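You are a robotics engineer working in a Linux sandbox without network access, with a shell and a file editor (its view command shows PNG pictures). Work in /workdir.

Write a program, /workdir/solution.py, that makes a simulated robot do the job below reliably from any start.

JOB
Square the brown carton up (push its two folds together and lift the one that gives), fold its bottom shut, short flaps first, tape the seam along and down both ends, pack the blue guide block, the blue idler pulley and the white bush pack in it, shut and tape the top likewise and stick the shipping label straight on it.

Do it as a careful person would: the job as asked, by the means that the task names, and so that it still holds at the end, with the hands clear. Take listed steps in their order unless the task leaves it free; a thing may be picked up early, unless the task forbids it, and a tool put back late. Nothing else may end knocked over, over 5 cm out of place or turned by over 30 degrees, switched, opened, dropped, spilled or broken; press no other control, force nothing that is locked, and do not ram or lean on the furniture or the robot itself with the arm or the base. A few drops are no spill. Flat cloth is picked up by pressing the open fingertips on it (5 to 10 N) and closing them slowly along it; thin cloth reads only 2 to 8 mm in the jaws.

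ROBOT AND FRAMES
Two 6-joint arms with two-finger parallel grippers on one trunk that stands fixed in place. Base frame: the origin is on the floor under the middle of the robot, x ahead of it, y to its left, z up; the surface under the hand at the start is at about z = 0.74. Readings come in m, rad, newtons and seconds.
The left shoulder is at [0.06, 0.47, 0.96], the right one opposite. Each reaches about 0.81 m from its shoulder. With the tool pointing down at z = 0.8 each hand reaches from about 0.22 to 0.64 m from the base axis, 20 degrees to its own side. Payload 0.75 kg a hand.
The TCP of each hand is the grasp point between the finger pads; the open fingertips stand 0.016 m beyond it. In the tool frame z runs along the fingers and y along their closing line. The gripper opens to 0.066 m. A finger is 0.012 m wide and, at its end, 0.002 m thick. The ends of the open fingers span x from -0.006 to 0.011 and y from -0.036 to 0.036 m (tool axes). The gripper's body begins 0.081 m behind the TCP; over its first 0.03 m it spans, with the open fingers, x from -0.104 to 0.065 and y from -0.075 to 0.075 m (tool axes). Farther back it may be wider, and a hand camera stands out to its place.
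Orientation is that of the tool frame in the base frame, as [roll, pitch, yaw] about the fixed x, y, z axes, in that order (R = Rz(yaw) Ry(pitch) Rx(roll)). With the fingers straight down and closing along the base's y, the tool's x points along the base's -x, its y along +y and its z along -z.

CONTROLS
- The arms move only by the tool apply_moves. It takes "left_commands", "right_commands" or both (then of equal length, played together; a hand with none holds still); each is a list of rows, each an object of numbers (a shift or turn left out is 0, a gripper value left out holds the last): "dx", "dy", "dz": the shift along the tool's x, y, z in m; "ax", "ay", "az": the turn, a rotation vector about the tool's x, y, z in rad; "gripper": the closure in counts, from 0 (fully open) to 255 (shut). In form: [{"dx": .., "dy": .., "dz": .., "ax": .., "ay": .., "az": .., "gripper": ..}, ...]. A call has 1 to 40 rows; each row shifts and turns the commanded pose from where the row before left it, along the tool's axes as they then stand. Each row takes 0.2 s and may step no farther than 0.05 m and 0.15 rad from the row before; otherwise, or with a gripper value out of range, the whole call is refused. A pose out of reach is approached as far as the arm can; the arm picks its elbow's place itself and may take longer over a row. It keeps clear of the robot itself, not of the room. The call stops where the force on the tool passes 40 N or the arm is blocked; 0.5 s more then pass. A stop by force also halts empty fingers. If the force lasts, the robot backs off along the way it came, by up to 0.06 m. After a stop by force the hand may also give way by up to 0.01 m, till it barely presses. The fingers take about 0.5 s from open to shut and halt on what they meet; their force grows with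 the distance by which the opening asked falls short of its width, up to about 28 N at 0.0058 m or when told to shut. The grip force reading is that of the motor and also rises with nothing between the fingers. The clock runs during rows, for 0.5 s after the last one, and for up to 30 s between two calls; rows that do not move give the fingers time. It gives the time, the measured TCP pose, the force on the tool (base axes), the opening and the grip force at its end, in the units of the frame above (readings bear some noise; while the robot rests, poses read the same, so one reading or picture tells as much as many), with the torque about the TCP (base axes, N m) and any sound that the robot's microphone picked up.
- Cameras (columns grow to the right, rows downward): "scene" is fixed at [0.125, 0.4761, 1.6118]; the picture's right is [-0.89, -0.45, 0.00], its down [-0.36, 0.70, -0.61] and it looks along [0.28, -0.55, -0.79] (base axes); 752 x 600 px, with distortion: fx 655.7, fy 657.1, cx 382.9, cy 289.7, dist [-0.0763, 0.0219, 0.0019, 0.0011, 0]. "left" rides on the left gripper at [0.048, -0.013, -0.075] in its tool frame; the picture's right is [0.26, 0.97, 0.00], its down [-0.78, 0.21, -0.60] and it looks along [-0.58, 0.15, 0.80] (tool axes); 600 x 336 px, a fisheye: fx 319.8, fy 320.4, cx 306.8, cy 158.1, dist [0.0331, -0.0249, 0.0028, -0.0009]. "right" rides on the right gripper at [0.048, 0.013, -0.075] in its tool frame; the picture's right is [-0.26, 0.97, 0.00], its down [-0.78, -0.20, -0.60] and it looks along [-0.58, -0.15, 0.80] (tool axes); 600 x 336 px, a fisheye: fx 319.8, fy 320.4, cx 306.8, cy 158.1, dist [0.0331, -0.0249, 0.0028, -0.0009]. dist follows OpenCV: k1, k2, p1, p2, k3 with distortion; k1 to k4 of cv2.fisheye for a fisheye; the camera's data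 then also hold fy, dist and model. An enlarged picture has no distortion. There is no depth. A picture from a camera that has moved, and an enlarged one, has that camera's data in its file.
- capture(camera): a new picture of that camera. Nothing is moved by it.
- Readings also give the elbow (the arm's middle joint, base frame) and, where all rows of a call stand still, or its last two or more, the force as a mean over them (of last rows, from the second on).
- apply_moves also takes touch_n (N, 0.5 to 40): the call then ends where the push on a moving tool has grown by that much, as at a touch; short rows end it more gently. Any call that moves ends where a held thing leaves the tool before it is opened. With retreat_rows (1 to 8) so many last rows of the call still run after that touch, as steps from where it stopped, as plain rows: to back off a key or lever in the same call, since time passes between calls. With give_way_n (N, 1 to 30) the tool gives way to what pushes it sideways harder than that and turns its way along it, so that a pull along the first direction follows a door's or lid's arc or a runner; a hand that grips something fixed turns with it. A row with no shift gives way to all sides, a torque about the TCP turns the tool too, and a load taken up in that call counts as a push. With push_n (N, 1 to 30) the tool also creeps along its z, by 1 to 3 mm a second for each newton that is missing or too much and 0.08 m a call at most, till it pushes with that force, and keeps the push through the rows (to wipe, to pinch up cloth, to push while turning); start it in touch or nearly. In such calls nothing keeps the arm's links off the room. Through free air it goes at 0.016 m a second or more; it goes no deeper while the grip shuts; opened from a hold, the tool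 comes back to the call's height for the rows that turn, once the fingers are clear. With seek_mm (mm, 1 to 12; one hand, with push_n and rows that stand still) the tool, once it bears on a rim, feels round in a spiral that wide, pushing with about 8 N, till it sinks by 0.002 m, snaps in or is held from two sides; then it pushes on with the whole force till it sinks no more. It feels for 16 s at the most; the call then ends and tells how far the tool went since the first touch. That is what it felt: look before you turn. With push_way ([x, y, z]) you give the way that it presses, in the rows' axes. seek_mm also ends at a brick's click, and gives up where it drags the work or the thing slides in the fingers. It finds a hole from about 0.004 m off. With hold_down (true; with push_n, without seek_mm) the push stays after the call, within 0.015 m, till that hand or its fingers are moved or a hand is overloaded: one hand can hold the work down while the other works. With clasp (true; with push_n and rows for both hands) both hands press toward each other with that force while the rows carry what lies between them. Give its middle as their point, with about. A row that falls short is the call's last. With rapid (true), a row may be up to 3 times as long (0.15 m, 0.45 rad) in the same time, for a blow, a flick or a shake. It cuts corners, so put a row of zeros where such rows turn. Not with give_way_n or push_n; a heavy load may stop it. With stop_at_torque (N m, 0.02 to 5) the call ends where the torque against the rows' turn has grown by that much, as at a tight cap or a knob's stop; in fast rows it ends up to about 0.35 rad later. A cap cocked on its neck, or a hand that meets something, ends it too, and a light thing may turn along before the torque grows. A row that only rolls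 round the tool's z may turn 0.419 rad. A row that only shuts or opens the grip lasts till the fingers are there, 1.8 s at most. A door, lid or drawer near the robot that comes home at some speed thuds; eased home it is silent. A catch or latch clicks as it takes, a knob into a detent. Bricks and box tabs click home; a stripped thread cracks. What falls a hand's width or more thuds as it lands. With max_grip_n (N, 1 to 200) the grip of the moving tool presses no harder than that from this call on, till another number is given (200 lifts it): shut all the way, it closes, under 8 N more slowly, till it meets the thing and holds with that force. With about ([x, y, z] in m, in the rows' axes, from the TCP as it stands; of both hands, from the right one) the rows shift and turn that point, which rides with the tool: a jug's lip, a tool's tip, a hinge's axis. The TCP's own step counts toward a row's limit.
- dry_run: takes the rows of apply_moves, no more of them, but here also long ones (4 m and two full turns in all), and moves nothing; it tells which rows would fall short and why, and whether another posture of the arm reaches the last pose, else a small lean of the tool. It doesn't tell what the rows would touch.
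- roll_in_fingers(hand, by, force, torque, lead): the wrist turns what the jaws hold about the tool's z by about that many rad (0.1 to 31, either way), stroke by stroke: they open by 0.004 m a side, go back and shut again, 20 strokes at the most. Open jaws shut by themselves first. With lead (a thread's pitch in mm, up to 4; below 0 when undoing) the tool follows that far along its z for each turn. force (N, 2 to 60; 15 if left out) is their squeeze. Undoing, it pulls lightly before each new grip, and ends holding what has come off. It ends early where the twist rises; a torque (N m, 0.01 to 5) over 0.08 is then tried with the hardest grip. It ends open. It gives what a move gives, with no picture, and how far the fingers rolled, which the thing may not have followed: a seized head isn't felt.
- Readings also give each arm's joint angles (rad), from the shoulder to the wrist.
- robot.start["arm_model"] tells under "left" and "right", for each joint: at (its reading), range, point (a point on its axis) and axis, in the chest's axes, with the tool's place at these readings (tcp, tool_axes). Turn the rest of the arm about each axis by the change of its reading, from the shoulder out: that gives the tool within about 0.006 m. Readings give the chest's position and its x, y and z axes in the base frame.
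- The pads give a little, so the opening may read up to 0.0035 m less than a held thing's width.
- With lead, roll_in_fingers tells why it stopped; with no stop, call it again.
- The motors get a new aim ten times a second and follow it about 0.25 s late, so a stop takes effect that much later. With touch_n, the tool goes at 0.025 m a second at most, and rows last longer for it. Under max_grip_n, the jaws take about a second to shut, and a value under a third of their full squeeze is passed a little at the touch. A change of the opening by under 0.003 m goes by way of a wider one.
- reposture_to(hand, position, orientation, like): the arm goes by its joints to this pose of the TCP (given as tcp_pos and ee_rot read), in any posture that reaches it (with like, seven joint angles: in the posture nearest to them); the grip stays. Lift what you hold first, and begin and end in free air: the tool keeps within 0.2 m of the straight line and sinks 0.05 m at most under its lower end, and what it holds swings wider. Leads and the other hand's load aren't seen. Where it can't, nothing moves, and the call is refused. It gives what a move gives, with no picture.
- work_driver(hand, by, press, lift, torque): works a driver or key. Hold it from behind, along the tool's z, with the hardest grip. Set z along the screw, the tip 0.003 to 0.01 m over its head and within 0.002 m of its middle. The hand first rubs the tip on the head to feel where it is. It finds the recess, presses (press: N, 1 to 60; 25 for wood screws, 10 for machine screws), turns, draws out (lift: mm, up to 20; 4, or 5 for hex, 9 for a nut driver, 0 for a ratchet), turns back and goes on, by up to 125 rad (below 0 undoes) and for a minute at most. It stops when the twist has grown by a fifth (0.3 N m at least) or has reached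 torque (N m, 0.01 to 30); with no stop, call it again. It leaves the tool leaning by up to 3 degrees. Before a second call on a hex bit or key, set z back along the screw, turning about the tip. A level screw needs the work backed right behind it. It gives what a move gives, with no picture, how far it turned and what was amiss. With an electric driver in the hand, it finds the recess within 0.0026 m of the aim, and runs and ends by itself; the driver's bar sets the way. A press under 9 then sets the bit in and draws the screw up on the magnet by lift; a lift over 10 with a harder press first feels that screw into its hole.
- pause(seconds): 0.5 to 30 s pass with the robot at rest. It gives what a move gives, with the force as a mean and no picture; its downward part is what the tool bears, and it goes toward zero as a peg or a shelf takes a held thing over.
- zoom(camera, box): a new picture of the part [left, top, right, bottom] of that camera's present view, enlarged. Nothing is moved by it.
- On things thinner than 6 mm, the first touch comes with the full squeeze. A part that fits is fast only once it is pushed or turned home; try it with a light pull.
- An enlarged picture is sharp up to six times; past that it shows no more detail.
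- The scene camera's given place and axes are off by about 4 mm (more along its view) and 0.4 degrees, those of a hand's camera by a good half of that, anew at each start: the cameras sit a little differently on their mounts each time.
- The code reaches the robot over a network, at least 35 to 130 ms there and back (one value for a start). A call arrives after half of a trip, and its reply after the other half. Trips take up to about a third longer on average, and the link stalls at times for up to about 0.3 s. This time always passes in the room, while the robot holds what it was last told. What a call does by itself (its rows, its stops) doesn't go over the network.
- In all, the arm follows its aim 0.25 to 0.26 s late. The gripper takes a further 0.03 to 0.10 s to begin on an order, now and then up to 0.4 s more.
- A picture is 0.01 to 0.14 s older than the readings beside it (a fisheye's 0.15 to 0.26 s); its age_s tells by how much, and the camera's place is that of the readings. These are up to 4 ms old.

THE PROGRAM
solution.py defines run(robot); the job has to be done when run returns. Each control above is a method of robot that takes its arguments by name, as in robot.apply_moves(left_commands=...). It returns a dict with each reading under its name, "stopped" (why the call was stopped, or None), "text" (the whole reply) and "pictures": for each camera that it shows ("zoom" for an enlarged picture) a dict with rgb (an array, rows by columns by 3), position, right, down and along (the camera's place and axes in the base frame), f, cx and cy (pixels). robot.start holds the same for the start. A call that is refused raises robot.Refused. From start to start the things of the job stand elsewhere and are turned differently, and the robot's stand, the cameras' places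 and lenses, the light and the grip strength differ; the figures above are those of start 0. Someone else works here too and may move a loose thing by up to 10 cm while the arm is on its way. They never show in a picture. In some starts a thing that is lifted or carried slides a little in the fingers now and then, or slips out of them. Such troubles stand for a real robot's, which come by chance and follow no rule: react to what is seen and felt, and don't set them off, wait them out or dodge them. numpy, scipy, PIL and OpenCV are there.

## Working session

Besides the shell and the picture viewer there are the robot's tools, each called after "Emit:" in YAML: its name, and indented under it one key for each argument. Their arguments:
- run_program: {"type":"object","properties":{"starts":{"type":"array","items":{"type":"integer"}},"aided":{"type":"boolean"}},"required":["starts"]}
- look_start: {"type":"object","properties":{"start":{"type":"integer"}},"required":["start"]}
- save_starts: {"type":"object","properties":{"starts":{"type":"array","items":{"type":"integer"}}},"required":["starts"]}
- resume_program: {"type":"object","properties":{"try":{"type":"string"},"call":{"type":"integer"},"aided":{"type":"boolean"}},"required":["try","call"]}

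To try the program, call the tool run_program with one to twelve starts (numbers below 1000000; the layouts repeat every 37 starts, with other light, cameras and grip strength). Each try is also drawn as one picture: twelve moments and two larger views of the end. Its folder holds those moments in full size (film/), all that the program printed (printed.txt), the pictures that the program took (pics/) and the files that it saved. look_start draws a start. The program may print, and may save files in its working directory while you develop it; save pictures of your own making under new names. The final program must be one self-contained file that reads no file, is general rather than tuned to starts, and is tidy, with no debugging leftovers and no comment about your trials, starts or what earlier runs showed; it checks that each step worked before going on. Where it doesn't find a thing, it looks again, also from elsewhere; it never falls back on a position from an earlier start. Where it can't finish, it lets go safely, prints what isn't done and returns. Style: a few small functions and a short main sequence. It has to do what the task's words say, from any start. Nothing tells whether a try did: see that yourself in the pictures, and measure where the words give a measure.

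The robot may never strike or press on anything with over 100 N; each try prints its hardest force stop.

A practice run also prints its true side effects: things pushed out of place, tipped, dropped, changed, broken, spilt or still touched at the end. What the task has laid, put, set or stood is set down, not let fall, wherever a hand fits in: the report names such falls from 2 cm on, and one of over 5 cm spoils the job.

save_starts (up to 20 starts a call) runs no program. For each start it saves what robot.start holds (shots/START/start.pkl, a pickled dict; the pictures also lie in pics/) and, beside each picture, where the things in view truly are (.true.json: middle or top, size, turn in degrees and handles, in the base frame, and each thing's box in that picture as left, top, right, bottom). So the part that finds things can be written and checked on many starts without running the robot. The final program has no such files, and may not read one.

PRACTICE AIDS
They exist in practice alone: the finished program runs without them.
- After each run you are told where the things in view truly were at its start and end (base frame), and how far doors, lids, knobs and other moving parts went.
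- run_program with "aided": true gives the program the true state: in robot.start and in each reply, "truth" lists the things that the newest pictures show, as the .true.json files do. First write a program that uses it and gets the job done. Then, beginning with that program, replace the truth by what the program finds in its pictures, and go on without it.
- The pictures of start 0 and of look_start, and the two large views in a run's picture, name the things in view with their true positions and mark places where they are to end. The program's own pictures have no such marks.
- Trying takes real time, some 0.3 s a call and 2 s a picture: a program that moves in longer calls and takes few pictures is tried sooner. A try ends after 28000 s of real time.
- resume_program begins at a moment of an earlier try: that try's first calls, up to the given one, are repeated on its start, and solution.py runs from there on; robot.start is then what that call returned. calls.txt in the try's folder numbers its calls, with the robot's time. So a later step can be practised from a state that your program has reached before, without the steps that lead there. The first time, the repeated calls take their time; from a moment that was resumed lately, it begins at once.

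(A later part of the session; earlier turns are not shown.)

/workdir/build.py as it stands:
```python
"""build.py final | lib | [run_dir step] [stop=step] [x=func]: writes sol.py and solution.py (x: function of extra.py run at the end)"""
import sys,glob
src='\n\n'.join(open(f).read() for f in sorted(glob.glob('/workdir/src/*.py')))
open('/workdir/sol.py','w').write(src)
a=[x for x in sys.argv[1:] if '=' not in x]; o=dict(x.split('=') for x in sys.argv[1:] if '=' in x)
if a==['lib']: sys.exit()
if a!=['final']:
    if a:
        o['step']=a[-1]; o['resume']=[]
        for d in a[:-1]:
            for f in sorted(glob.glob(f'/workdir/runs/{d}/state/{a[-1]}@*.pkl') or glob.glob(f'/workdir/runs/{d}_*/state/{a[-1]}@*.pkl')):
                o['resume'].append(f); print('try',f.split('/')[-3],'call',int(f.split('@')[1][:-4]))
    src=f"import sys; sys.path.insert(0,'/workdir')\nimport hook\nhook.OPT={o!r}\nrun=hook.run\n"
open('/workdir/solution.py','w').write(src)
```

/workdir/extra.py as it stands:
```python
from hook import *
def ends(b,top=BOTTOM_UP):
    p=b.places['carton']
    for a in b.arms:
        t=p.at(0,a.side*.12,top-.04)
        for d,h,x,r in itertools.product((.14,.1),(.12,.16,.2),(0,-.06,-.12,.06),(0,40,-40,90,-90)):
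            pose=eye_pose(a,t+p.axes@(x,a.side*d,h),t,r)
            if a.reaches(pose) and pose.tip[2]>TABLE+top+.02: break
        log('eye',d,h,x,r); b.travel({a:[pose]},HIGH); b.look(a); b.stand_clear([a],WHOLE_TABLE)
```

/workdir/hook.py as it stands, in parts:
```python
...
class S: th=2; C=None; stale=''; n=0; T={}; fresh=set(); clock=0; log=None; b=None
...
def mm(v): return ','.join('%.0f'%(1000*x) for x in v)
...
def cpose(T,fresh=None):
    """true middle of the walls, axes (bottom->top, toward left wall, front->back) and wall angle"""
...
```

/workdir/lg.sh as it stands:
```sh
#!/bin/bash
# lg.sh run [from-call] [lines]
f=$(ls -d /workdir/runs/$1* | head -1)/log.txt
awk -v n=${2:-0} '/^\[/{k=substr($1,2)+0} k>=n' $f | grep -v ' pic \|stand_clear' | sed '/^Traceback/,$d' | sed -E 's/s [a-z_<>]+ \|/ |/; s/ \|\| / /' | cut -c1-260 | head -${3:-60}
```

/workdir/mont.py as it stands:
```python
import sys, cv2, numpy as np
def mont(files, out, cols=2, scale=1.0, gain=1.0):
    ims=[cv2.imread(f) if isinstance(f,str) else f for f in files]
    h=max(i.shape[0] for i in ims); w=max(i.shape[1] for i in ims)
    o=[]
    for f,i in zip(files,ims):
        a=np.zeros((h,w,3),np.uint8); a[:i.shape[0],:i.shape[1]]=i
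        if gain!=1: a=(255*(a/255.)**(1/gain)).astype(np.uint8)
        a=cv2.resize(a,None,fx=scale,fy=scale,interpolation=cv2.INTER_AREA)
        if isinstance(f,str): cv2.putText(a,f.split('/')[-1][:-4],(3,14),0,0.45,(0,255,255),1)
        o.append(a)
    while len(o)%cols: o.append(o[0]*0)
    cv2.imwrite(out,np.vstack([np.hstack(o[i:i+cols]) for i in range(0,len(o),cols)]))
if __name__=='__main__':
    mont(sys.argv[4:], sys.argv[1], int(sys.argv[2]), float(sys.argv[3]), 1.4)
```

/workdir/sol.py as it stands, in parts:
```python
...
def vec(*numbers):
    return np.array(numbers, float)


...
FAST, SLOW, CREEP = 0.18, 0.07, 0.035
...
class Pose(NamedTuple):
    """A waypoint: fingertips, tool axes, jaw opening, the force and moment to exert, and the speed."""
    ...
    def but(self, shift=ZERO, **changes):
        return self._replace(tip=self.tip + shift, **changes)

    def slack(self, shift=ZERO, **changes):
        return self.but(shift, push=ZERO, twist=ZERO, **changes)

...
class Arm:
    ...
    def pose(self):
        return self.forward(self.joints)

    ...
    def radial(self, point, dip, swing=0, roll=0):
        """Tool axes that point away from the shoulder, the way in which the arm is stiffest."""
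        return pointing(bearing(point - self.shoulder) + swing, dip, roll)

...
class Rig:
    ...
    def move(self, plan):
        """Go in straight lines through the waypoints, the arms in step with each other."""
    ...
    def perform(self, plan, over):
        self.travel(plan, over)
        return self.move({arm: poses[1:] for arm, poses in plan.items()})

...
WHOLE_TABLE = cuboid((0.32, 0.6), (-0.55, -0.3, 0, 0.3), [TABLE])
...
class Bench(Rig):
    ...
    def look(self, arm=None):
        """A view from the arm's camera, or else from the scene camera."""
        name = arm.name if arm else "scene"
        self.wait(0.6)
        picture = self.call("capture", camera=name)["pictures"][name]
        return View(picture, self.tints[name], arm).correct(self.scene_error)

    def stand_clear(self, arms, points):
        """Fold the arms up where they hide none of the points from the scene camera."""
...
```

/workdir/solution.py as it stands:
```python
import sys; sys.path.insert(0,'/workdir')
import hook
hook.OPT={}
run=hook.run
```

Emit:
run_program:
  starts: [0,1,2,4]
  aided: true

```text
start 0: the program ran to its end; ended at 320 s after 156 calls; force stops 0; side effects: none; picture: runs/082_start0/film.png
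truly, at the start (base frame, m): brown carton middle [0.42, -0.065, 0.742], turned -90.0 degrees; blue guide block middle [0.428, 0.128, 0.754], turned 54.0 degrees; brown carton inside top [0.375, -0.065, 0.828], turned -90.0 degrees; blue idler pulley middle [0.288, 0.258, 0.753], turned -99.0 degrees; white bush pack middle [0.464, 0.295, 0.755], turned 99.0 degrees; shipping label middle [0.535, 0.17, 0.815], turned -90.0 degrees; brown carton front bottom flap middle [0.326, -0.065, 0.742], turned to 0.0 degrees (shut 90.0, open 0.0); brown carton left bottom flap middle [0.33, -0.03, 0.749], turned to 0.0 degrees (shut 90.0, open 0.0); brown carton back bottom flap middle [0.326, -0.235, 0.752], turned to 0.0 degrees (shut 90.0, open 0.0); label feeder middle [0.561, 0.17, 0.777], turned -90.0 degrees; brown carton left wall middle [0.42, -0.03, 0.749], turned to 2.0 degrees (shut 90.0, open 0.0); brown carton back wall middle [0.42, -0.235, 0.752], turned to 178.0 degrees (shut 90.0, open 0.0); brown carton front top flap middle [0.514, -0.065, 0.742], turned to 0.0 degrees (shut 90.0, open 0.0); brown carton left top flap middle [0.51, -0.03, 0.749], turned to 0.0 degrees (shut 90.0, open 0.0); brown carton back top flap middle [0.514, -0.235, 0.752], turned to 0.0 degrees (shut 90.0, open 0.0); red tape gun middle [0.434, -0.486, 0.769], turned 10.0 degrees
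truly, at the end (base frame, m): brown carton middle [0.408, -0.116, 0.742], turned -101.0 degrees; blue guide block middle [0.34, 0.364, 0.754], turned 1.0 degrees; brown carton inside top [0.364, -0.107, 0.828], turned -101.0 degrees; blue idler pulley middle [0.288, 0.258, 0.753], turned -99.0 degrees; white bush pack middle [0.464, 0.295, 0.755], turned 99.0 degrees; shipping label middle [0.535, 0.17, 0.815], turned -90.0 degrees; brown carton left bottom flap middle [0.326, -0.065, 0.748], turned to 0.3 degrees (shut 90.0, open 0.0); brown carton front bottom flap middle [0.315, -0.098, 0.742], turned to 0.0 degrees (shut 90.0, open 0.0); brown carton back wall middle [0.376, -0.283, 0.752], turned to 178.0 degrees (shut 90.0, open 0.0); brown carton back top flap middle [0.469, -0.3, 0.752], turned to 0.0 degrees (shut 90.0, open 0.0); brown carton left wall middle [0.414, -0.081, 0.749], turned to 2.0 degrees (shut 90.0, open 0.0); brown carton back bottom flap middle [0.284, -0.265, 0.752], turned to 0.0 degrees (shut 90.0, open 0.0); brown carton left top flap middle [0.502, -0.098, 0.749], turned to 0.0 degrees (shut 90.0, open 0.0); brown carton front top flap middle [0.5, -0.133, 0.742], turned to 0.0 degrees (shut 90.0, open 0.0); label feeder middle [0.561, 0.17, 0.777], turned -90.0 degrees; red tape gun middle [0.488, -0.612, 0.769], turned 0.0 degrees
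truly, parts that move: brown carton front bottom flap turns from 90 (shut) to 0 (open) degrees: 0 at the start, 0 to 0 on the way, 0 at the end; brown carton left bottom flap turns from 90 (shut) to 0 (open) degrees: 0 at the start, 0 to 0.3 on the way, 0.3 at the end; brown carton back bottom flap turns from 90 (shut) to 0 (open) degrees: 0 at the start, 0 to 0 on the way, 0 at the end; brown carton left wall turns from 90 (shut) to 0 (open) degrees: 2 at the start, 2 to 2 on the way, 2 at the end; brown carton back wall turns from 90 (shut) to 0 (open) degrees: 178 at the start, 178 to 178 on the way, 178 at the end; brown carton front top flap turns from 90 (shut) to 0 (open) degrees: 0 at the start, 0 to 0 on the way, 0 at the end; brown carton left top flap turns from 90 (shut) to 0 (open) degrees: 0 at the start, 0 to 0 on the way, 0 at the end; brown carton back top flap turns from 90 (shut) to 0 (open) degrees: 0 at the start, 0 to 0 on the way, 0 at the end
FAILED step 4 call 156 320s: the flat carton cannot be lined up C 392,-199,747 y-11 up0 p0 w2

start 1: the program ran to its end; ended at 352 s after 179 calls; force stops 0; side effects: none; picture: runs/082_start1/film.png
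truly, at the start (base frame, m): brown carton middle [0.45, -0.155, 0.742], turned -90.0 degrees; blue guide block middle [0.378, 0.03, 0.754], turned -68.0 degrees; brown carton inside top [0.406, -0.155, 0.828], turned -90.0 degrees; blue idler pulley middle [0.316, 0.17, 0.753], turned -32.0 degrees; white bush pack middle [0.354, 0.281, 0.755], turned -55.0 degrees; shipping label middle [0.543, 0.147, 0.815], turned -96.0 degrees; brown carton left bottom flap middle [0.36, -0.12, 0.749], turned to 0.0 degrees (shut 90.0, open 0.0); brown carton front bottom flap middle [0.356, -0.156, 0.742], turned to 0.0 degrees (shut 90.0, open 0.0); brown carton left wall middle [0.45, -0.12, 0.749], turned to 2.0 degrees (shut 90.0, open 0.0); label feeder middle [0.569, 0.145, 0.777], turned -96.0 degrees; brown carton back bottom flap middle [0.357, -0.325, 0.752], turned to 0.0 degrees (shut 90.0, open 0.0); brown carton back wall middle [0.451, -0.325, 0.752], turned to 178.0 degrees (shut 90.0, open 0.0); brown carton right bottom flap middle [0.361, -0.361, 0.745], turned to -0.0 degrees (shut 90.0, open 0.0); brown carton left top flap middle [0.54, -0.119, 0.749], turned to 0.0 degrees (shut 90.0, open 0.0); brown carton front top flap middle [0.544, -0.155, 0.742], turned to 0.0 degrees (shut 90.0, open 0.0); brown carton right wall middle [0.451, -0.36, 0.745], turned to 2.0 degrees (shut 90.0, open 0.0)
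truly, at the end (base frame, m): brown carton middle [0.415, -0.151, 0.742], turned -102.0 degrees; blue guide block middle [0.563, 0.374, 0.754], turned -90.0 degrees; brown carton inside top [0.371, -0.141, 0.829], turned -102.0 degrees; blue idler pulley middle [0.484, 0.296, 0.753], turned -35.0 degrees; white bush pack middle [0.354, 0.281, 0.755], turned -55.0 degrees; shipping label middle [0.543, 0.147, 0.815], turned -96.0 degrees; brown carton left bottom flap middle [0.334, -0.098, 0.748], turned to 0.4 degrees (shut 90.0, open 0.0); brown carton back wall middle [0.379, -0.317, 0.752], turned to 178.0 degrees (shut 90.0, open 0.0); brown carton front bottom flap middle [0.323, -0.131, 0.742], turned to -0.0 degrees (shut 90.0, open 0.0); brown carton right wall middle [0.372, -0.351, 0.745], turned to 2.0 degrees (shut 90.0, open 0.0); brown carton back top flap middle [0.471, -0.337, 0.752], turned to 0.0 degrees (shut 90.0, open 0.0); brown carton right top flap middle [0.46, -0.37, 0.745], turned to 0.0 degrees (shut 90.0, open 0.0); brown carton left wall middle [0.422, -0.116, 0.749], turned to 2.0 degrees (shut 90.0, open 0.0); brown carton back bottom flap middle [0.288, -0.297, 0.752], turned to 0.0 degrees (shut 90.0, open 0.0); brown carton right bottom flap middle [0.284, -0.332, 0.745], turned to -0.0 degrees (shut 90.0, open 0.0); brown carton front top flap middle [0.507, -0.171, 0.742], turned to 0.1 degrees (shut 90.0, open 0.0)
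truly, parts that move: brown carton left bottom flap turns from 90 (shut) to 0 (open) degrees: 0 at the start, 0 to 0.4 on the way, 0.4 at the end; brown carton front bottom flap turns from 90 (shut) to 0 (open) degrees: 0 at the start, 0 to 0 on the way, -0 at the end; brown carton left wall turns from 90 (shut) to 0 (open) degrees: 2 at the start, 2 to 2 on the way, 2 at the end; brown carton back bottom flap turns from 90 (shut) to 0 (open) degrees: 0 at the start, 0 to 0 on the way, 0 at the end; brown carton back wall turns from 90 (shut) to 0 (open) degrees: 178 at the start, 178 to 178 on the way, 178 at the end; brown carton right bottom flap turns from 90 (shut) to 0 (open) degrees: -0 at the start, -0 to -0 on the way, -0 at the end; brown carton left top flap turns from 90 (shut) to 0 (open) degrees: 0 at the start, 0 to 0 on the way, 0 at the end; brown carton front top flap turns from 90 (shut) to 0 (open) degrees: 0 at the start, 0 to 0.1 on the way, 0.1 at the end
FAILED step 4 call 179 352s: the flat carton cannot be lined up C 397,-234,747 y-12 up-0 p0 w2

start 2: the program ran to its end; ended at 317 s after 155 calls; force stops 1, the hardest at 42 N; side effects: none; picture: runs/082_start2/film.png
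truly, at the start (base frame, m): brown carton middle [0.467, -0.154, 0.742], turned -82.0 degrees; blue guide block middle [0.414, 0.124, 0.754], turned -44.0 degrees; brown carton inside top [0.423, -0.161, 0.828], turned -82.0 degrees; blue idler pulley middle [0.547, 0.26, 0.753], turned 0.0 degrees; white bush pack middle [0.551, 0.092, 0.755], turned 87.0 degrees; shipping label middle [0.646, 0.09, 0.815], turned -75.0 degrees; brown carton front bottom flap middle [0.374, -0.168, 0.742], turned to 0.0 degrees (shut 90.0, open 0.0); brown carton left bottom flap middle [0.373, -0.133, 0.749], turned to 0.0 degrees (shut 90.0, open 0.0); brown carton back bottom flap middle [0.399, -0.336, 0.752], turned to 0.0 degrees (shut 90.0, open 0.0); brown carton left wall middle [0.462, -0.12, 0.749], turned to 2.0 degrees (shut 90.0, open 0.0); brown carton back wall middle [0.492, -0.322, 0.752], turned to 178.0 degrees (shut 90.0, open 0.0); brown carton left top flap middle [0.551, -0.107, 0.749], turned to 0.0 degrees (shut 90.0, open 0.0); brown carton front top flap middle [0.56, -0.141, 0.742], turned to 0.0 degrees (shut 90.0, open 0.0); brown carton back top flap middle [0.585, -0.309, 0.752], turned to 0.0 degrees (shut 90.0, open 0.0); label feeder middle [0.671, 0.097, 0.777], turned -75.0 degrees
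truly, at the end (base frame, m): brown carton middle [0.413, -0.148, 0.742], turned -101.0 degrees; blue guide block middle [0.415, 0.221, 0.754], turned -89.0 degrees; brown carton inside top [0.37, -0.14, 0.829], turned -101.0 degrees; blue idler pulley middle [0.547, 0.26, 0.753], turned 0.0 degrees; white bush pack middle [0.551, 0.092, 0.755], turned 87.0 degrees; shipping label middle [0.646, 0.09, 0.815], turned -75.0 degrees; brown carton left bottom flap middle [0.332, -0.097, 0.748], turned to 1.5 degrees (shut 90.0, open 0.0); brown carton back wall middle [0.382, -0.315, 0.752], turned to 178.0 degrees (shut 90.0, open 0.0); brown carton front bottom flap middle [0.321, -0.131, 0.742], turned to -1.2 degrees (shut 90.0, open 0.0); brown carton back top flap middle [0.474, -0.332, 0.751], turned to 0.0 degrees (shut 90.0, open 0.0); brown carton left wall middle [0.42, -0.113, 0.749], turned to 2.0 degrees (shut 90.0, open 0.0); brown carton back bottom flap middle [0.29, -0.298, 0.752], turned to 0.0 degrees (shut 90.0, open 0.0); brown carton front top flap middle [0.506, -0.165, 0.742], turned to 0.4 degrees (shut 90.0, open 0.0); brown carton left top flap middle [0.508, -0.13, 0.749], turned to -0.1 degrees (shut 90.0, open 0.0); red tape gun middle [0.494, -0.617, 0.769], turned 0.0 degrees; label feeder middle [0.671, 0.097, 0.777], turned -75.0 degrees
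truly, parts that move: brown carton front bottom flap turns from 90 (shut) to 0 (open) degrees: 0 at the start, -1.2 to 0 on the way, -1.2 at the end; brown carton left bottom flap turns from 90 (shut) to 0 (open) degrees: 0 at the start, 0 to 1.5 on the way, 1.5 at the end; brown carton back bottom flap turns from 90 (shut) to 0 (open) degrees: 0 at the start, 0 to 0 on the way, 0 at the end; brown carton left wall turns from 90 (shut) to 0 (open) degrees: 2 at the start, 2 to 2 on the way, 2 at the end; brown carton back wall turns from 90 (shut) to 0 (open) degrees: 178 at the start, 178 to 178 on the way, 178 at the end; brown carton left top flap turns from 90 (shut) to 0 (open) degrees: 0 at the start, -0.1 to 0 on the way, -0.1 at the end; brown carton front top flap turns from 90 (shut) to 0 (open) degrees: 0 at the start, 0 to 0.4 on the way, 0.4 at the end; brown carton back top flap turns from 90 (shut) to 0 (open) degrees: 0 at the start, 0 to 0 on the way, 0 at the end
  ! call 144 slide_flat<line_up stopped in row 10 (right hand): the force on the tool passed its limit at 42 N (the readings are from after the stop); the commanded pose is now the measured one {}
FAILED step 4 call 155 317s: the flat carton cannot be lined up C 398,-231,747 y-11 up-0 p0 w2 fb-1 lb1

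start 4: the program ran to its end; ended at 287 s after 137 calls; force stops 0; side effects: none; picture: runs/082_start4/film.png
truly, at the start (base frame, m): brown carton middle [0.36, -0.084, 0.742], turned -58.0 degrees; blue guide block middle [0.453, 0.202, 0.754], turned -91.0 degrees; brown carton inside top [0.322, -0.108, 0.828], turned -58.0 degrees; blue idler pulley middle [0.298, 0.298, 0.753], turned 28.0 degrees; white bush pack middle [0.432, 0.282, 0.755], turned 14.0 degrees; shipping label middle [0.589, 0.118, 0.815], turned -125.0 degrees; brown carton left bottom flap middle [0.265, -0.101, 0.749], turned to 0.0 degrees (shut 90.0, open 0.0); brown carton left top flap middle [0.418, -0.007, 0.749], turned to 0.0 degrees (shut 90.0, open 0.0); brown carton left wall middle [0.341, -0.054, 0.749], turned to 2.0 degrees (shut 90.0, open 0.0); brown carton front bottom flap middle [0.28, -0.133, 0.742], turned to 0.0 degrees (shut 90.0, open 0.0); label feeder middle [0.61, 0.103, 0.777], turned -125.0 degrees; brown carton front top flap middle [0.44, -0.035, 0.742], turned to 0.0 degrees (shut 90.0, open 0.0); brown carton back bottom flap middle [0.369, -0.278, 0.752], turned to 0.0 degrees (shut 90.0, open 0.0); brown carton back wall middle [0.449, -0.229, 0.752], turned to 178.0 degrees (shut 90.0, open 0.0); brown carton back top flap middle [0.529, -0.179, 0.752], turned to 0.0 degrees (shut 90.0, open 0.0)
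truly, at the end (base frame, m): blue guide block middle [0.453, 0.202, 0.754], turned -91.0 degrees; brown carton inside top [0.303, -0.136, 0.828], turned -73.0 degrees; blue idler pulley middle [0.298, 0.298, 0.753], turned 28.0 degrees; white bush pack middle [0.432, 0.282, 0.755], turned 14.0 degrees; shipping label middle [0.589, 0.118, 0.815], turned -125.0 degrees; brown carton left top flap middle [0.422, -0.064, 0.748], turned to 0.3 degrees (shut 90.0, open 0.0); brown carton front top flap middle [0.436, -0.096, 0.742], turned to -0.0 degrees (shut 90.0, open 0.0); brown carton back wall middle [0.394, -0.286, 0.752], turned to 178.0 degrees (shut 90.0, open 0.0); brown carton left wall middle [0.336, -0.089, 0.749], turned to 2.0 degrees (shut 90.0, open 0.0); brown carton back bottom flap middle [0.304, -0.313, 0.751], turned to 0.4 degrees (shut 90.0, open 0.0); brown carton back top flap middle [0.484, -0.259, 0.752], turned to 0.0 degrees (shut 90.0, open 0.0); brown carton left bottom flap middle [0.25, -0.115, 0.749], turned to 0.0 degrees (shut 90.0, open 0.0); brown carton front bottom flap middle [0.256, -0.15, 0.742], turned to 0.1 degrees (shut 90.0, open 0.0); label feeder middle [0.61, 0.103, 0.777], turned -125.0 degrees; red tape gun middle [0.492, -0.627, 0.769], turned 2.0 degrees; leaflet middle [0.852, -0.067, 0.873], turned -94.0 degrees
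truly, parts that move: brown carton left bottom flap turns from 90 (shut) to 0 (open) degrees: 0 at the start, 0 to 0 on the way, 0 at the end; brown carton left top flap turns from 90 (shut) to 0 (open) degrees: 0 at the start, 0 to 0.3 on the way, 0.3 at the end; brown carton left wall turns from 90 (shut) to 0 (open) degrees: 2 at the start, 2 to 2 on the way, 2 at the end; brown carton front bottom flap turns from 90 (shut) to 0 (open) degrees: 0 at the start, 0 to 0.1 on the way, 0.1 at the end; brown carton front top flap turns from 90 (shut) to 0 (open) degrees: 0 at the start, 0 to 0.1 on the way, -0 at the end; brown carton back bottom flap turns from 90 (shut) to 0 (open) degrees: 0 at the start, 0 to 0.5 on the way, 0.4 at the end; brown carton back wall turns from 90 (shut) to 0 (open) degrees: 178 at the start, 178 to 178 on the way, 178 at the end; brown carton back top flap turns from 90 (shut) to 0 (open) degrees: 0 at the start, 0 to 0 on the way, 0 at the end
FAILED step 4 call 137 287s: the flat carton cannot be lined up C 370,-205,747 y16 up0 p0 w2
```

```bash
cd /workdir && ./lg.sh 082_start0 96 14 | cut -c1-170; ./lg.sh 082_start4 76 9 | cut -c1-170; ./lg.sh 082_start2 142 4| cut -c1-170; python3 mont.py tmp/a.png 3 .8 $(ls runs/082_start0/my/*scene.png | tail -1) $(ls runs/082_start2/my/*scene.png | tail -1) $(ls runs/082_start4/my/*scene.png | tail -1)
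```

```text
[98] 185 | l 581,393,993 e 212,394,145 f -2,-0,0 o0 | r 441,-228,853 e 3,5,5 f -2,-0,0 o0 C 420,-150,747 y-0 up0 p0 w2
    FLIP left reposture<<genexpr>
[100] 191 | l 367,1,842 e -2,3,-6 f 0,0,0 o0 C 420,-150,747 y0 up0 p0 w2
[101] 197 | l 324,-70,839 e 0,1,-9 f 2,-3,-2 o0 | r 396,-299,848 e 2,3,0 f 1,-1,-3 o0 C 409,-172,747 y-5 up0 p0 w2
    FLIP left reposture<<genexpr>
    see carton11 406,-177 y-5.1 m0.68 ERR -3,-5 y-0.6
[109] 212 | l 140,-58,995 e -229,-36,147 f -1,3,-0 o0 | r 427,-252,853 e 2,2,5 f -2,-2,1 o0 C 409,-172,747 y-4 up0 p-0 w2
    FLIP left reposture<<genexpr>
[111] 216 | l 368,-22,842 e -1,1,-6 f -1,1,1 o0 C 409,-172,747 y-5 up0 p0 w2
[112] 221 | l 318,-72,836 e -1,2,-12 f 1,-4,-2 o0 | r 396,-299,851 e 0,2,3 f 0,-0,-2 o0 C 399,-191,747 y-8 up0 p0 w2
    FLIP left reposture<<genexpr>
    see carton11 396,-196 y-7.6 m0.68 ERR -2,-6 y0.7
[120] 236 | l 134,-63,988 e -230,-21,140 f -0,1,1 o0 | r 414,-272,850 e 1,2,2 f -1,0,1 o0 C 399,-191,747 y-8 up0 p0 w2
    FLIP left reposture<<genexpr>
    see carton11 398,-157 y32.8 m0.82 ERR -7,-1 y1.3
[79] 146 | l 125,-40,987 e -200,-34,139 f -1,-1,0 o0 | r 436,-229,850 e 2,4,2 f -4,-2,-0 o0 C 404,-156,747 y32 up0 p0 w2
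    FLIP left reposture<<genexpr>
[81] 151 | l 326,-2,840 e 0,3,-8 f 0,1,0 o0 C 404,-156,747 y32 up0 p0 w2
[82] 157 | l 389,-55,835 e -3,3,-13 f 1,-3,-1 o0 | r 360,-305,852 e 1,3,4 f 1,1,-2 o0 C 393,-173,747 y26 up0 p0 w2
    FLIP left reposture<<genexpr>
    see carton11 388,-174 y26.8 m0.82 ERR -5,-0 y0.3
[90] 174 | l 469,140,981 e 102,157,133 f 1,-0,1 o0 | r 399,-251,847 e 1,2,-1 f -1,-1,1 o0 C 393,-173,747 y26 up0 p0 w2
    FLIP left reposture<<genexpr>
[143] 289 | l 372,-74,841 e 0,4,-7 f -2,3,1 o0 C 398,-229,747 y-12 up-0 p0 w2 fb-1 lb1
  ! call 144 slide_flat<line_up stopped in row 10 (right hand): the force on the tool passed its limit at 42 N (the readings are from after the stop); the commanded pose 
[144] 292 | l 372,-80,758 e 0,0,0 f -1,3,2 o0 | r 407,-310,755 e 0,0,0 f -2,-1,2 o0 C 399,-232,747 y-11 up-0 p-0 w2
    FLIP left reposture<<genexpr>
```

View /workdir/tmp/a.png

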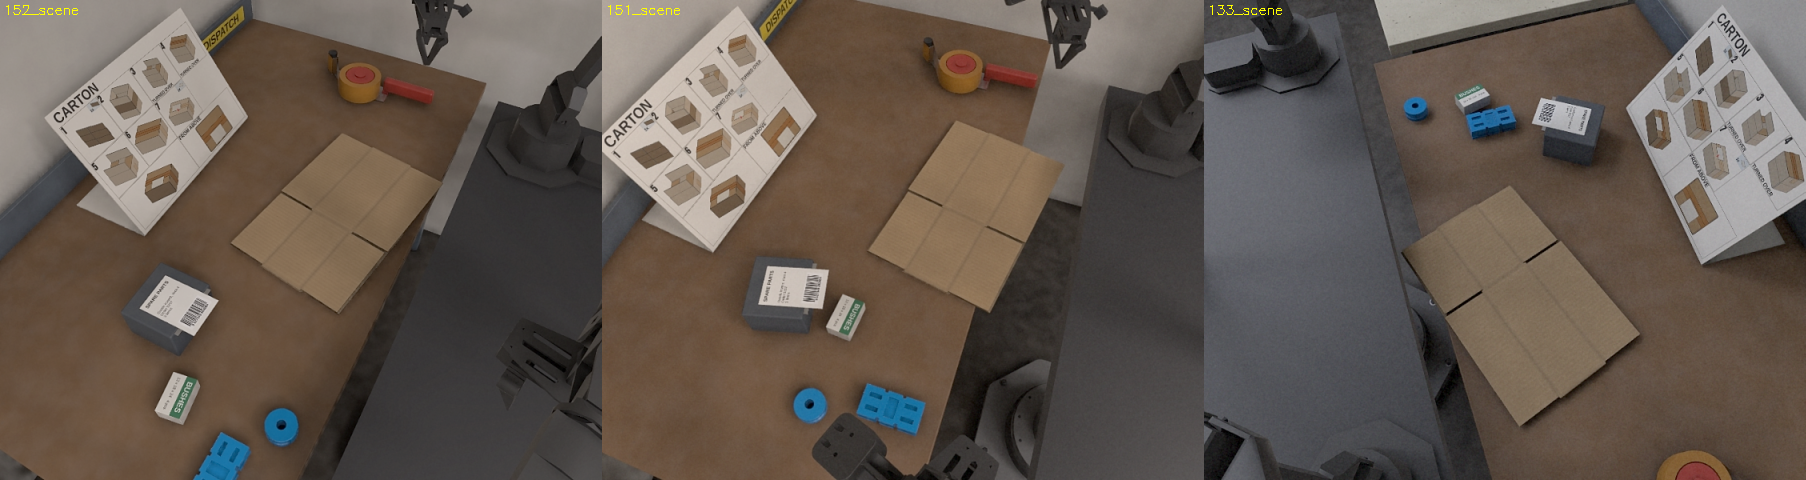

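```bash
cd /workdir && for r in runs/05[2-7]*; do grep -H "slide_flat" $r/log.txt | sed -E 's/runs.//; s/.log.txt//; s/[0-9]+s slide[a-z_<]+//; s/ up.*//' | cut -c1-170; done | head -24; grep -A22 "^def sliding" runs/053_start0/sol.txt | cut -c1-160 | head -20
```

```text
053_start0:[102]  | l 417,-45,852 e 2,1,4 f -2,3,1 o0 | r 414,-265,850 e -1,1,2 f -1,0,1 o0 || C 420,-65,827 y0
053_start0:[103]  | l 389,-112,842 e -1,3,-6 f 1,-1,-2 o0 | r 394,-333,853 e 3,2,5 f 0,0,-3 o0 || C 409,-133,827 y-2
053_start13:    slide_flat(bench, place, goal)
053_start13:  File "/workdir/sol.py", line 943, in slide_flat
053_start24:[94]  | l 421,-45,851 e 2,-3,3 f -2,2,2 o0 | r 419,-258,851 e 1,3,3 f -0,-0,1 o0 || C 420,-65,827 y0
053_start24:[95]  | l 392,-116,844 e 2,-1,-4 f -0,-1,-1 o0 | r 391,-332,851 e 0,3,3 f 0,-0,-1 o0 || C 399,-130,827 y0
053_start6:    slide_flat(bench, place, goal)
053_start6:  File "/workdir/sol.py", line 943, in slide_flat
054_start6:[118]  | l 469,-102,854 e 0,-4,6 f -3,4,1 o0 | r 471,-316,854 e 3,2,6 f 1,0,1 o0 || C 470,-165,827 y0
054_start6:[119]  | l 397,-77,847 e -3,-2,-1 f -1,-0,-2 o0 | r 401,-292,851 e 1,3,3 f -0,-1,-2 o0 || C 413,-143,827 y0
055_start13:    slide_flat(bench, place, goal)
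055_start13:  File "/workdir/sol.py", line 953, in slide_flat
056_start13:[114]  | l 278,-140,853 e 1,-2,5 f -2,5,1 o0 | r 520,-172,851 e 3,2,3 f -2,-2,-0 o0 || C 354,-172,827 y-83
056_start13:  ! call 115 slide_flat<line_up  {'left hand out of reach, approached as far as the arm can': "row 7 (row 7: the arm would meet the robot's body; short by 0.0
056_start13:[115]  | l 279,-135,771 e 0,0,0 f -0,3,2 o0 | r 516,-174,758 e 0,0,0 f 0,-1,5 o0 || C 354,-171,831 y-83
056_start13:[121]  | l 276,-137,849 e 3,-1,1 f -1,4,1 o0 | r 514,-171,844 e 1,-3,-4 f -3,-2,1 o0 || C 350,-170,827 y-81
056_start13:  ! call 122 slide_flat<line_up  {'left hand out of reach, approached as far as the arm can': "row 6 (row 6: the arm would meet the robot's body; short by 0.0
056_start13:[122]  | l 274,-133,778 e 0,0,0 f -0,1,2 o0 | r 509,-174,763 e 0,0,0 f 1,1,1 o0 || C 350,-170,827 y-81
056_start13:[128]  | l 271,-136,845 e -2,1,-3 f -1,5,-0 o0 | r 515,-170,846 e 2,-2,-2 f -3,-2,0 o0 || C 350,-170,827 y-81
056_start13:  ! call 129 slide_flat<line_up  {'left hand out of reach, approached as far as the arm can': "row 6 (row 6: the arm would meet the robot's body; short by 0.0
056_start13:[129]  | l 272,-133,777 e 0,0,0 f -0,2,1 o0 | r 511,-172,764 e 0,0,0 f 0,-0,1 o0 || C 350,-170,827 y-81
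056_start13:[135]  | l 275,-136,849 e 2,1,1 f -1,4,0 o0 | r 515,-169,845 e 2,-1,-3 f -3,-2,0 o0 || C 350,-170,827 y-81
056_start13:  ! call 136 slide_flat<line_up  {'left hand out of reach, approached as far as the arm can': "row 6 (row 6: the arm would meet the robot's body; short by 0.0
056_start13:[136]  | l 273,-133,778 e 0,0,0 f -1,0,2 o0 | r 510,-172,765 e 0,0,0 f 0,0,1 o0 || C 350,-170,827 y-81
```

```bash
cd /workdir && for r in 057_start13; do grep -h "slide_flat\|see .*carton" runs/$r/log.txt | sed -E 's/[0-9]+s slide[a-z_<]+//; s/ up.*//' | cut -c1-150 | head; done; ls runs/05[3-7]*/sol.txt 2>/dev/null | head -3; python3 - <<'E'
import cv2,glob
f=sorted(glob.glob('/workdir/runs/073*/my/228_left.png'))[0]; im=cv2.imread(f)
g=sorted(glob.glob('/workdir/runs/075*/my/240_scene.png'))[0]; s=cv2.imread(g)
import numpy as np
a=cv2.resize(im[40:190,110:260],None,fx=4,fy=4,interpolation=2); b=cv2.resize(im[100:250,370:520],None,fx=4,fy=4,interpolation=2)
cv2.imwrite('/workdir/tmp/a.png',(255*(np.hstack([a,b])/255.)**.55).astype('u1'))
E
```

```text
    see carton11 437,-162 y97.2 m0.88 ERR -1,-0 y0.2
[114]  | l 307,-104,854 e 1,-2,6 f -2,4,0 o0 | r 506,-191,852 e 3,1,4 f -2,-2,-0 o0 || C 354,-172,827 y-83
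[115]  | l 471,-103,845 e 1,-1,-3 f 1,-2,-2 o0 | r 359,-286,850 e 4,1,2 f 1,0,-3 o0 || C 385,-149,827 y9
    see carton11 395,-236 y-171.3 m0.90 ERR -4,-3 y-0.3
[121]  | l 332,-89,853 e -1,-5,5 f -1,3,0 o0 | r 429,-310,850 e 3,1,2 f 1,-1,2 o0 ||  fb0 lt0 lw2 rw2
[122]  | l 356,-66,846 e 2,0,-2 f 0,-0,-3 o0 | r 417,-304,851 e 4,1,3 f 1,1,-2 o0 ||  fb0 ft0 lt0 lw2 rw2
    see carton11 398,-228 y3.7 m0.89 ERR -1,5 y-5.3
    see carton8 379,-79 y5.7 m0.52 ERR -21,154 y2.7
    see carton60 380,-88 y4.7 m0.48 ERR -20,145 y1.7
    see carton111 383,-82 y3.7 m0.43 ERR -18,151 y0.7
runs/053_start0/sol.txt
runs/053_start13/sol.txt
runs/053_start24/sol.txt
```

View /workdir/tmp/a.png

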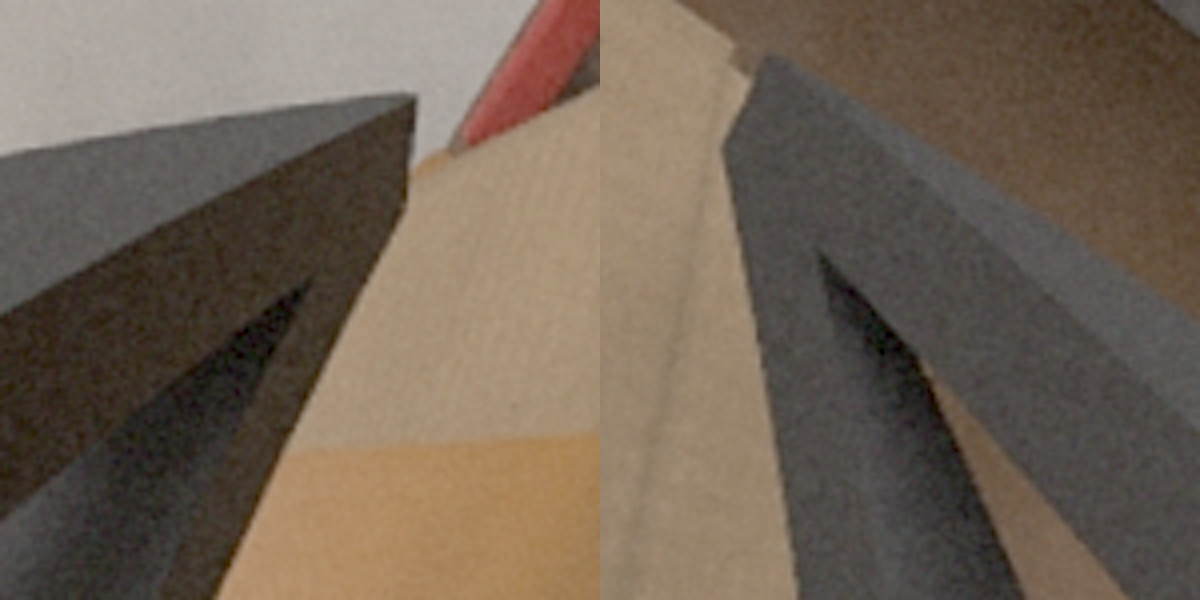

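```bash
cd /workdir && cat >> extra.py <<'E'
def drag(b):
    b.stand_clear(b.arms,WHOLE_TABLE); b.look(); k=1
    for a,dip,roll,gap,F in [(b.right,*x) for x in ((86,0,0,5),(70,0,0,5),(55,0,0,5),(42,0,0,5),(86,0,.066,5),(100,0,0,5),(70,0,0,10),(70,0,.066,5),(86,0,0,2))]+[(b.left,46,0,0,5),(b.left,46,0,.066,5),(b.left,46,0,0,10)]:
        c=cpose(S.T)[0]; t=vec(*c[:2],.750); p=Pose(t,a.radial(t,dip,20 if a is b.right and dip<80 else 0,roll),gap,-F*Z,speed=CREEP); k=-k; d=vec(0,.05*k,0)
        try: b.perform({a:[p.slack(.04*Z),p.slack(.015*Z),p]},.8)
        except Failed as e: print(e); continue
        f0=a.force; c=cpose(S.T)[0]; t0=a.pose.tip
        b.move({a:[p.but(d)]}); print(a.name,dip,roll,gap,F,'f',f0.round(),a.force.round(),'z',mm(t0[2:]),'tip',mm(a.pose.tip-t0),'carton',mm(cpose(S.T)[0]-c)); b.move({a:[p.slack(d+.04*Z)]})
        if F==2: b.stand_clear([a],WHOLE_TABLE)
E
python3 build.py 082_start0 4 stop=4 x=drag
```

```text
try 082_start0 call 92
```

Emit:
resume_program:
  try: "082_start0"
  call: 92
  aided: true

```text
start 0: the program ran to its end; ended at 179 s after 3 calls; force stops 0; side effects: none; picture: runs/083_start0/film.png
truly, at the start (base frame, m): brown carton middle [0.42, -0.065, 0.742], turned -90.0 degrees; blue guide block middle [0.428, 0.128, 0.754], turned 54.0 degrees; brown carton inside top [0.375, -0.065, 0.828], turned -90.0 degrees; blue idler pulley middle [0.288, 0.258, 0.753], turned -99.0 degrees; white bush pack middle [0.464, 0.295, 0.755], turned 99.0 degrees; shipping label middle [0.535, 0.17, 0.815], turned -90.0 degrees; brown carton front bottom flap middle [0.326, -0.065, 0.742], turned to 0.0 degrees (shut 90.0, open 0.0); brown carton left bottom flap middle [0.33, -0.03, 0.749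], turned to 0.0 degrees (shut 90.0, open 0.0); brown carton back bottom flap middle [0.326, -0.235, 0.752], turned to 0.0 degrees (shut 90.0, open 0.0); label feeder middle [0.561, 0.17, 0.777], turned -90.0 degrees; brown carton left wall middle [0.42, -0.03, 0.749], turned to 2.0 degrees (shut 90.0, open 0.0); brown carton back wall middle [0.42, -0.235, 0.752], turned to 178.0 degrees (shut 90.0, open 0.0); brown carton front top flap middle [0.514, -0.065, 0.742], turned to 0.0 degrees (shut 90.0, open 0.0); brown carton left top flap middle [0.51, -0.03, 0.749], turned to 0.0 degrees (shut 90.0, open 0.0); brown carton back top flap middle [0.514, -0.235, 0.752], turned to 0.0 degrees (shut 90.0, open 0.0); red tape gun middle [0.434, -0.486, 0.769], turned 10.0 degrees
truly, at the end (base frame, m): brown carton middle [0.42, -0.065, 0.742], turned -90.0 degrees; blue guide block middle [0.34, 0.364, 0.754], turned 1.0 degrees; brown carton inside top [0.375, -0.065, 0.828], turned -90.0 degrees; blue idler pulley middle [0.288, 0.258, 0.753], turned -99.0 degrees; white bush pack middle [0.464, 0.295, 0.755], turned 99.0 degrees; shipping label middle [0.535, 0.17, 0.815], turned -90.0 degrees; red tape gun middle [0.488, -0.612, 0.769], turned 0.0 degrees
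truly, parts that move: brown carton front bottom flap turns from 90 (shut) to 0 (open) degrees: 0 at the start, 0 to 0 on the way, 0 at the end; brown carton left bottom flap turns from 90 (shut) to 0 (open) degrees: 0 at the start, 0 to 0 on the way, 0 at the end; brown carton back bottom flap turns from 90 (shut) to 0 (open) degrees: 0 at the start, 0 to 0 on the way, 0 at the end; brown carton left wall turns from 90 (shut) to 0 (open) degrees: 2 at the start, 2 to 2 on the way, 2 at the end; brown carton back wall turns from 90 (shut) to 0 (open) degrees: 178 at the start, 178 to 178 on the way, 178 at the end; brown carton front top flap turns from 90 (shut) to 0 (open) degrees: 0 at the start, 0 to 0 on the way, 0 at the end; brown carton left top flap turns from 90 (shut) to 0 (open) degrees: 0 at the start, 0 to 0 on the way, 0 at the end; brown carton back top flap turns from 90 (shut) to 0 (open) degrees: 0 at the start, 0 to 0 on the way, 0 at the end
Traceback (most recent call last):
  File "/workdir/hook.py", line 118, in run
    import extra; getattr(extra,OPT['x'])(b)
                  ~~~~~~~~~~~~~~~~~~~~~~~^^^
  File "/workdir/extra.py", line 13, in drag
    c=cpose(S.T)[0]; t=vec(*c[:2],.750); p=Pose(t,a.radial(t,dip,20 if a is b.right and dip<80 else 0,roll),gap,-F*Z,speed=CREEP); k=-k; d=vec(0,.05*k,0)
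      ~~~~~~~~~~^^^
TypeError: 'NoneType' object is not subscriptable
```

```bash
cd /workdir && sed -i 's/b.look(); k=1/S.C=(vec(.42,-.15,.747),np.eye(3)); k=1/' extra.py
```

```text
(no output)
```

Emit:
resume_program:
  try: "082_start0"
  call: 92
  aided: true

```text
start 0: the program ran to its end; ended at 270 s after 42 calls; force stops 0; side effects: none; picture: runs/084_start0/film.png
truly, at the start (base frame, m): brown carton middle [0.42, -0.065, 0.742], turned -90.0 degrees; blue guide block middle [0.428, 0.128, 0.754], turned 54.0 degrees; brown carton inside top [0.375, -0.065, 0.828], turned -90.0 degrees; blue idler pulley middle [0.288, 0.258, 0.753], turned -99.0 degrees; white bush pack middle [0.464, 0.295, 0.755], turned 99.0 degrees; shipping label middle [0.535, 0.17, 0.815], turned -90.0 degrees; brown carton front bottom flap middle [0.326, -0.065, 0.742], turned to 0.0 degrees (shut 90.0, open 0.0); brown carton left bottom flap middle [0.33, -0.03, 0.749], turned to 0.0 degrees (shut 90.0, open 0.0); brown carton back bottom flap middle [0.326, -0.235, 0.752], turned to 0.0 degrees (shut 90.0, open 0.0); label feeder middle [0.561, 0.17, 0.777], turned -90.0 degrees; brown carton left wall middle [0.42, -0.03, 0.749], turned to 2.0 degrees (shut 90.0, open 0.0); brown carton back wall middle [0.42, -0.235, 0.752], turned to 178.0 degrees (shut 90.0, open 0.0); brown carton front top flap middle [0.514, -0.065, 0.742], turned to 0.0 degrees (shut 90.0, open 0.0); brown carton left top flap middle [0.51, -0.03, 0.749], turned to 0.0 degrees (shut 90.0, open 0.0); brown carton back top flap middle [0.514, -0.235, 0.752], turned to 0.0 degrees (shut 90.0, open 0.0); red tape gun middle [0.434, -0.486, 0.769], turned 10.0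 degrees
truly, at the end (base frame, m): brown carton middle [0.423, -0.142, 0.742], turned -92.0 degrees; blue guide block middle [0.34, 0.364, 0.754], turned 1.0 degrees; brown carton inside top [0.378, -0.14, 0.828], turned -92.0 degrees; blue idler pulley middle [0.288, 0.258, 0.753], turned -99.0 degrees; white bush pack middle [0.464, 0.295, 0.755], turned 99.0 degrees; shipping label middle [0.535, 0.17, 0.815], turned -90.0 degrees; brown carton back bottom flap middle [0.323, -0.308, 0.752], turned to 0.0 degrees (shut 90.0, open 0.0); brown carton back wall middle [0.417, -0.311, 0.752], turned to 178.0 degrees (shut 90.0, open 0.0); brown carton back top flap middle [0.511, -0.315, 0.752], turned to 0.0 degrees (shut 90.0, open 0.0); brown carton front bottom flap middle [0.329, -0.138, 0.742], turned to 0.1 degrees (shut 90.0, open 0.0); brown carton left bottom flap middle [0.334, -0.103, 0.749], turned to 0.0 degrees (shut 90.0, open 0.0); red tape gun middle [0.488, -0.612, 0.769], turned 0.0 degrees; brown carton left wall middle [0.424, -0.107, 0.749], turned to 2.0 degrees (shut 90.0, open 0.0); brown carton front top flap middle [0.516, -0.145, 0.742], turned to 0.1 degrees (shut 90.0, open 0.0)
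truly, parts that move: brown carton front bottom flap turns from 90 (shut) to 0 (open) degrees: 0 at the start, 0 to 0.1 on the way, 0.1 at the end; brown carton left bottom flap turns from 90 (shut) to 0 (open) degrees: 0 at the start, 0 to 0 on the way, 0 at the end; brown carton back bottom flap turns from 90 (shut) to 0 (open) degrees: 0 at the start, 0 to 0 on the way, 0 at the end; brown carton left wall turns from 90 (shut) to 0 (open) degrees: 2 at the start, 2 to 2 on the way, 2 at the end; brown carton back wall turns from 90 (shut) to 0 (open) degrees: 178 at the start, 178 to 178 on the way, 178 at the end; brown carton front top flap turns from 90 (shut) to 0 (open) degrees: 0 at the start, 0 to 0.1 on the way, 0.1 at the end; brown carton left top flap turns from 90 (shut) to 0 (open) degrees: 0 at the start, 0 to 0 on the way, 0 at the end; brown carton back top flap turns from 90 (shut) to 0 (open) degrees: 0 at the start, 0 to 0 on the way, 0 at the end
right 86 0 0 5 f [-2. -2.  9.] [4. 5. 2.] z 752 tip -1,-43,0 carton -1,-40,0
right 70 0 0 5 f [-5. -5. 17.] [-3. -6. 11.] z 755 tip 11,43,1 carton 11,43,0
right 55 0 0 5 f [-6. -6. 16.] [4. 4. 5.] z 758 tip -3,-42,-0 carton -3,-41,0
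right 42 0 0 5 f [-1. -1. 18.] [-6. -9. 22.] z 758 tip 7,39,0 carton 2,5,-0
right 86 0 0.066 5 f [-6. -6. 24.] [3. 6. 8.] z 752 tip 2,-40,0 carton 2,-39,1
right 100 0 0 5 f [-4. -4. 21.] [-4. -9. 19.] z 751 tip 13,38,1 carton 13,37,0
right 70 0 0 10 f [-10.  -8.  34.] [ 2.  6. 14.] z 754 tip -2,-36,0 carton -2,-35,0
right 70 0 0.066 5 f [-8. -6. 26.] [-3. -8. 21.] z 754 tip 15,41,1 carton 15,41,0
right 86 0 0 2 f [-7. -5. 22.] [2. 6. 6.] z 752 tip 1,-39,1 carton 1,-38,0
the left hand cannot work at [ 0.42  -0.227  0.75 ]
the left hand cannot work at [ 0.42  -0.227  0.75 ]
the left hand cannot work at [ 0.42  -0.227  0.75 ]
DONE 270s call 134 C 420,-227,747 y-2 up-0 p-0 w2
```

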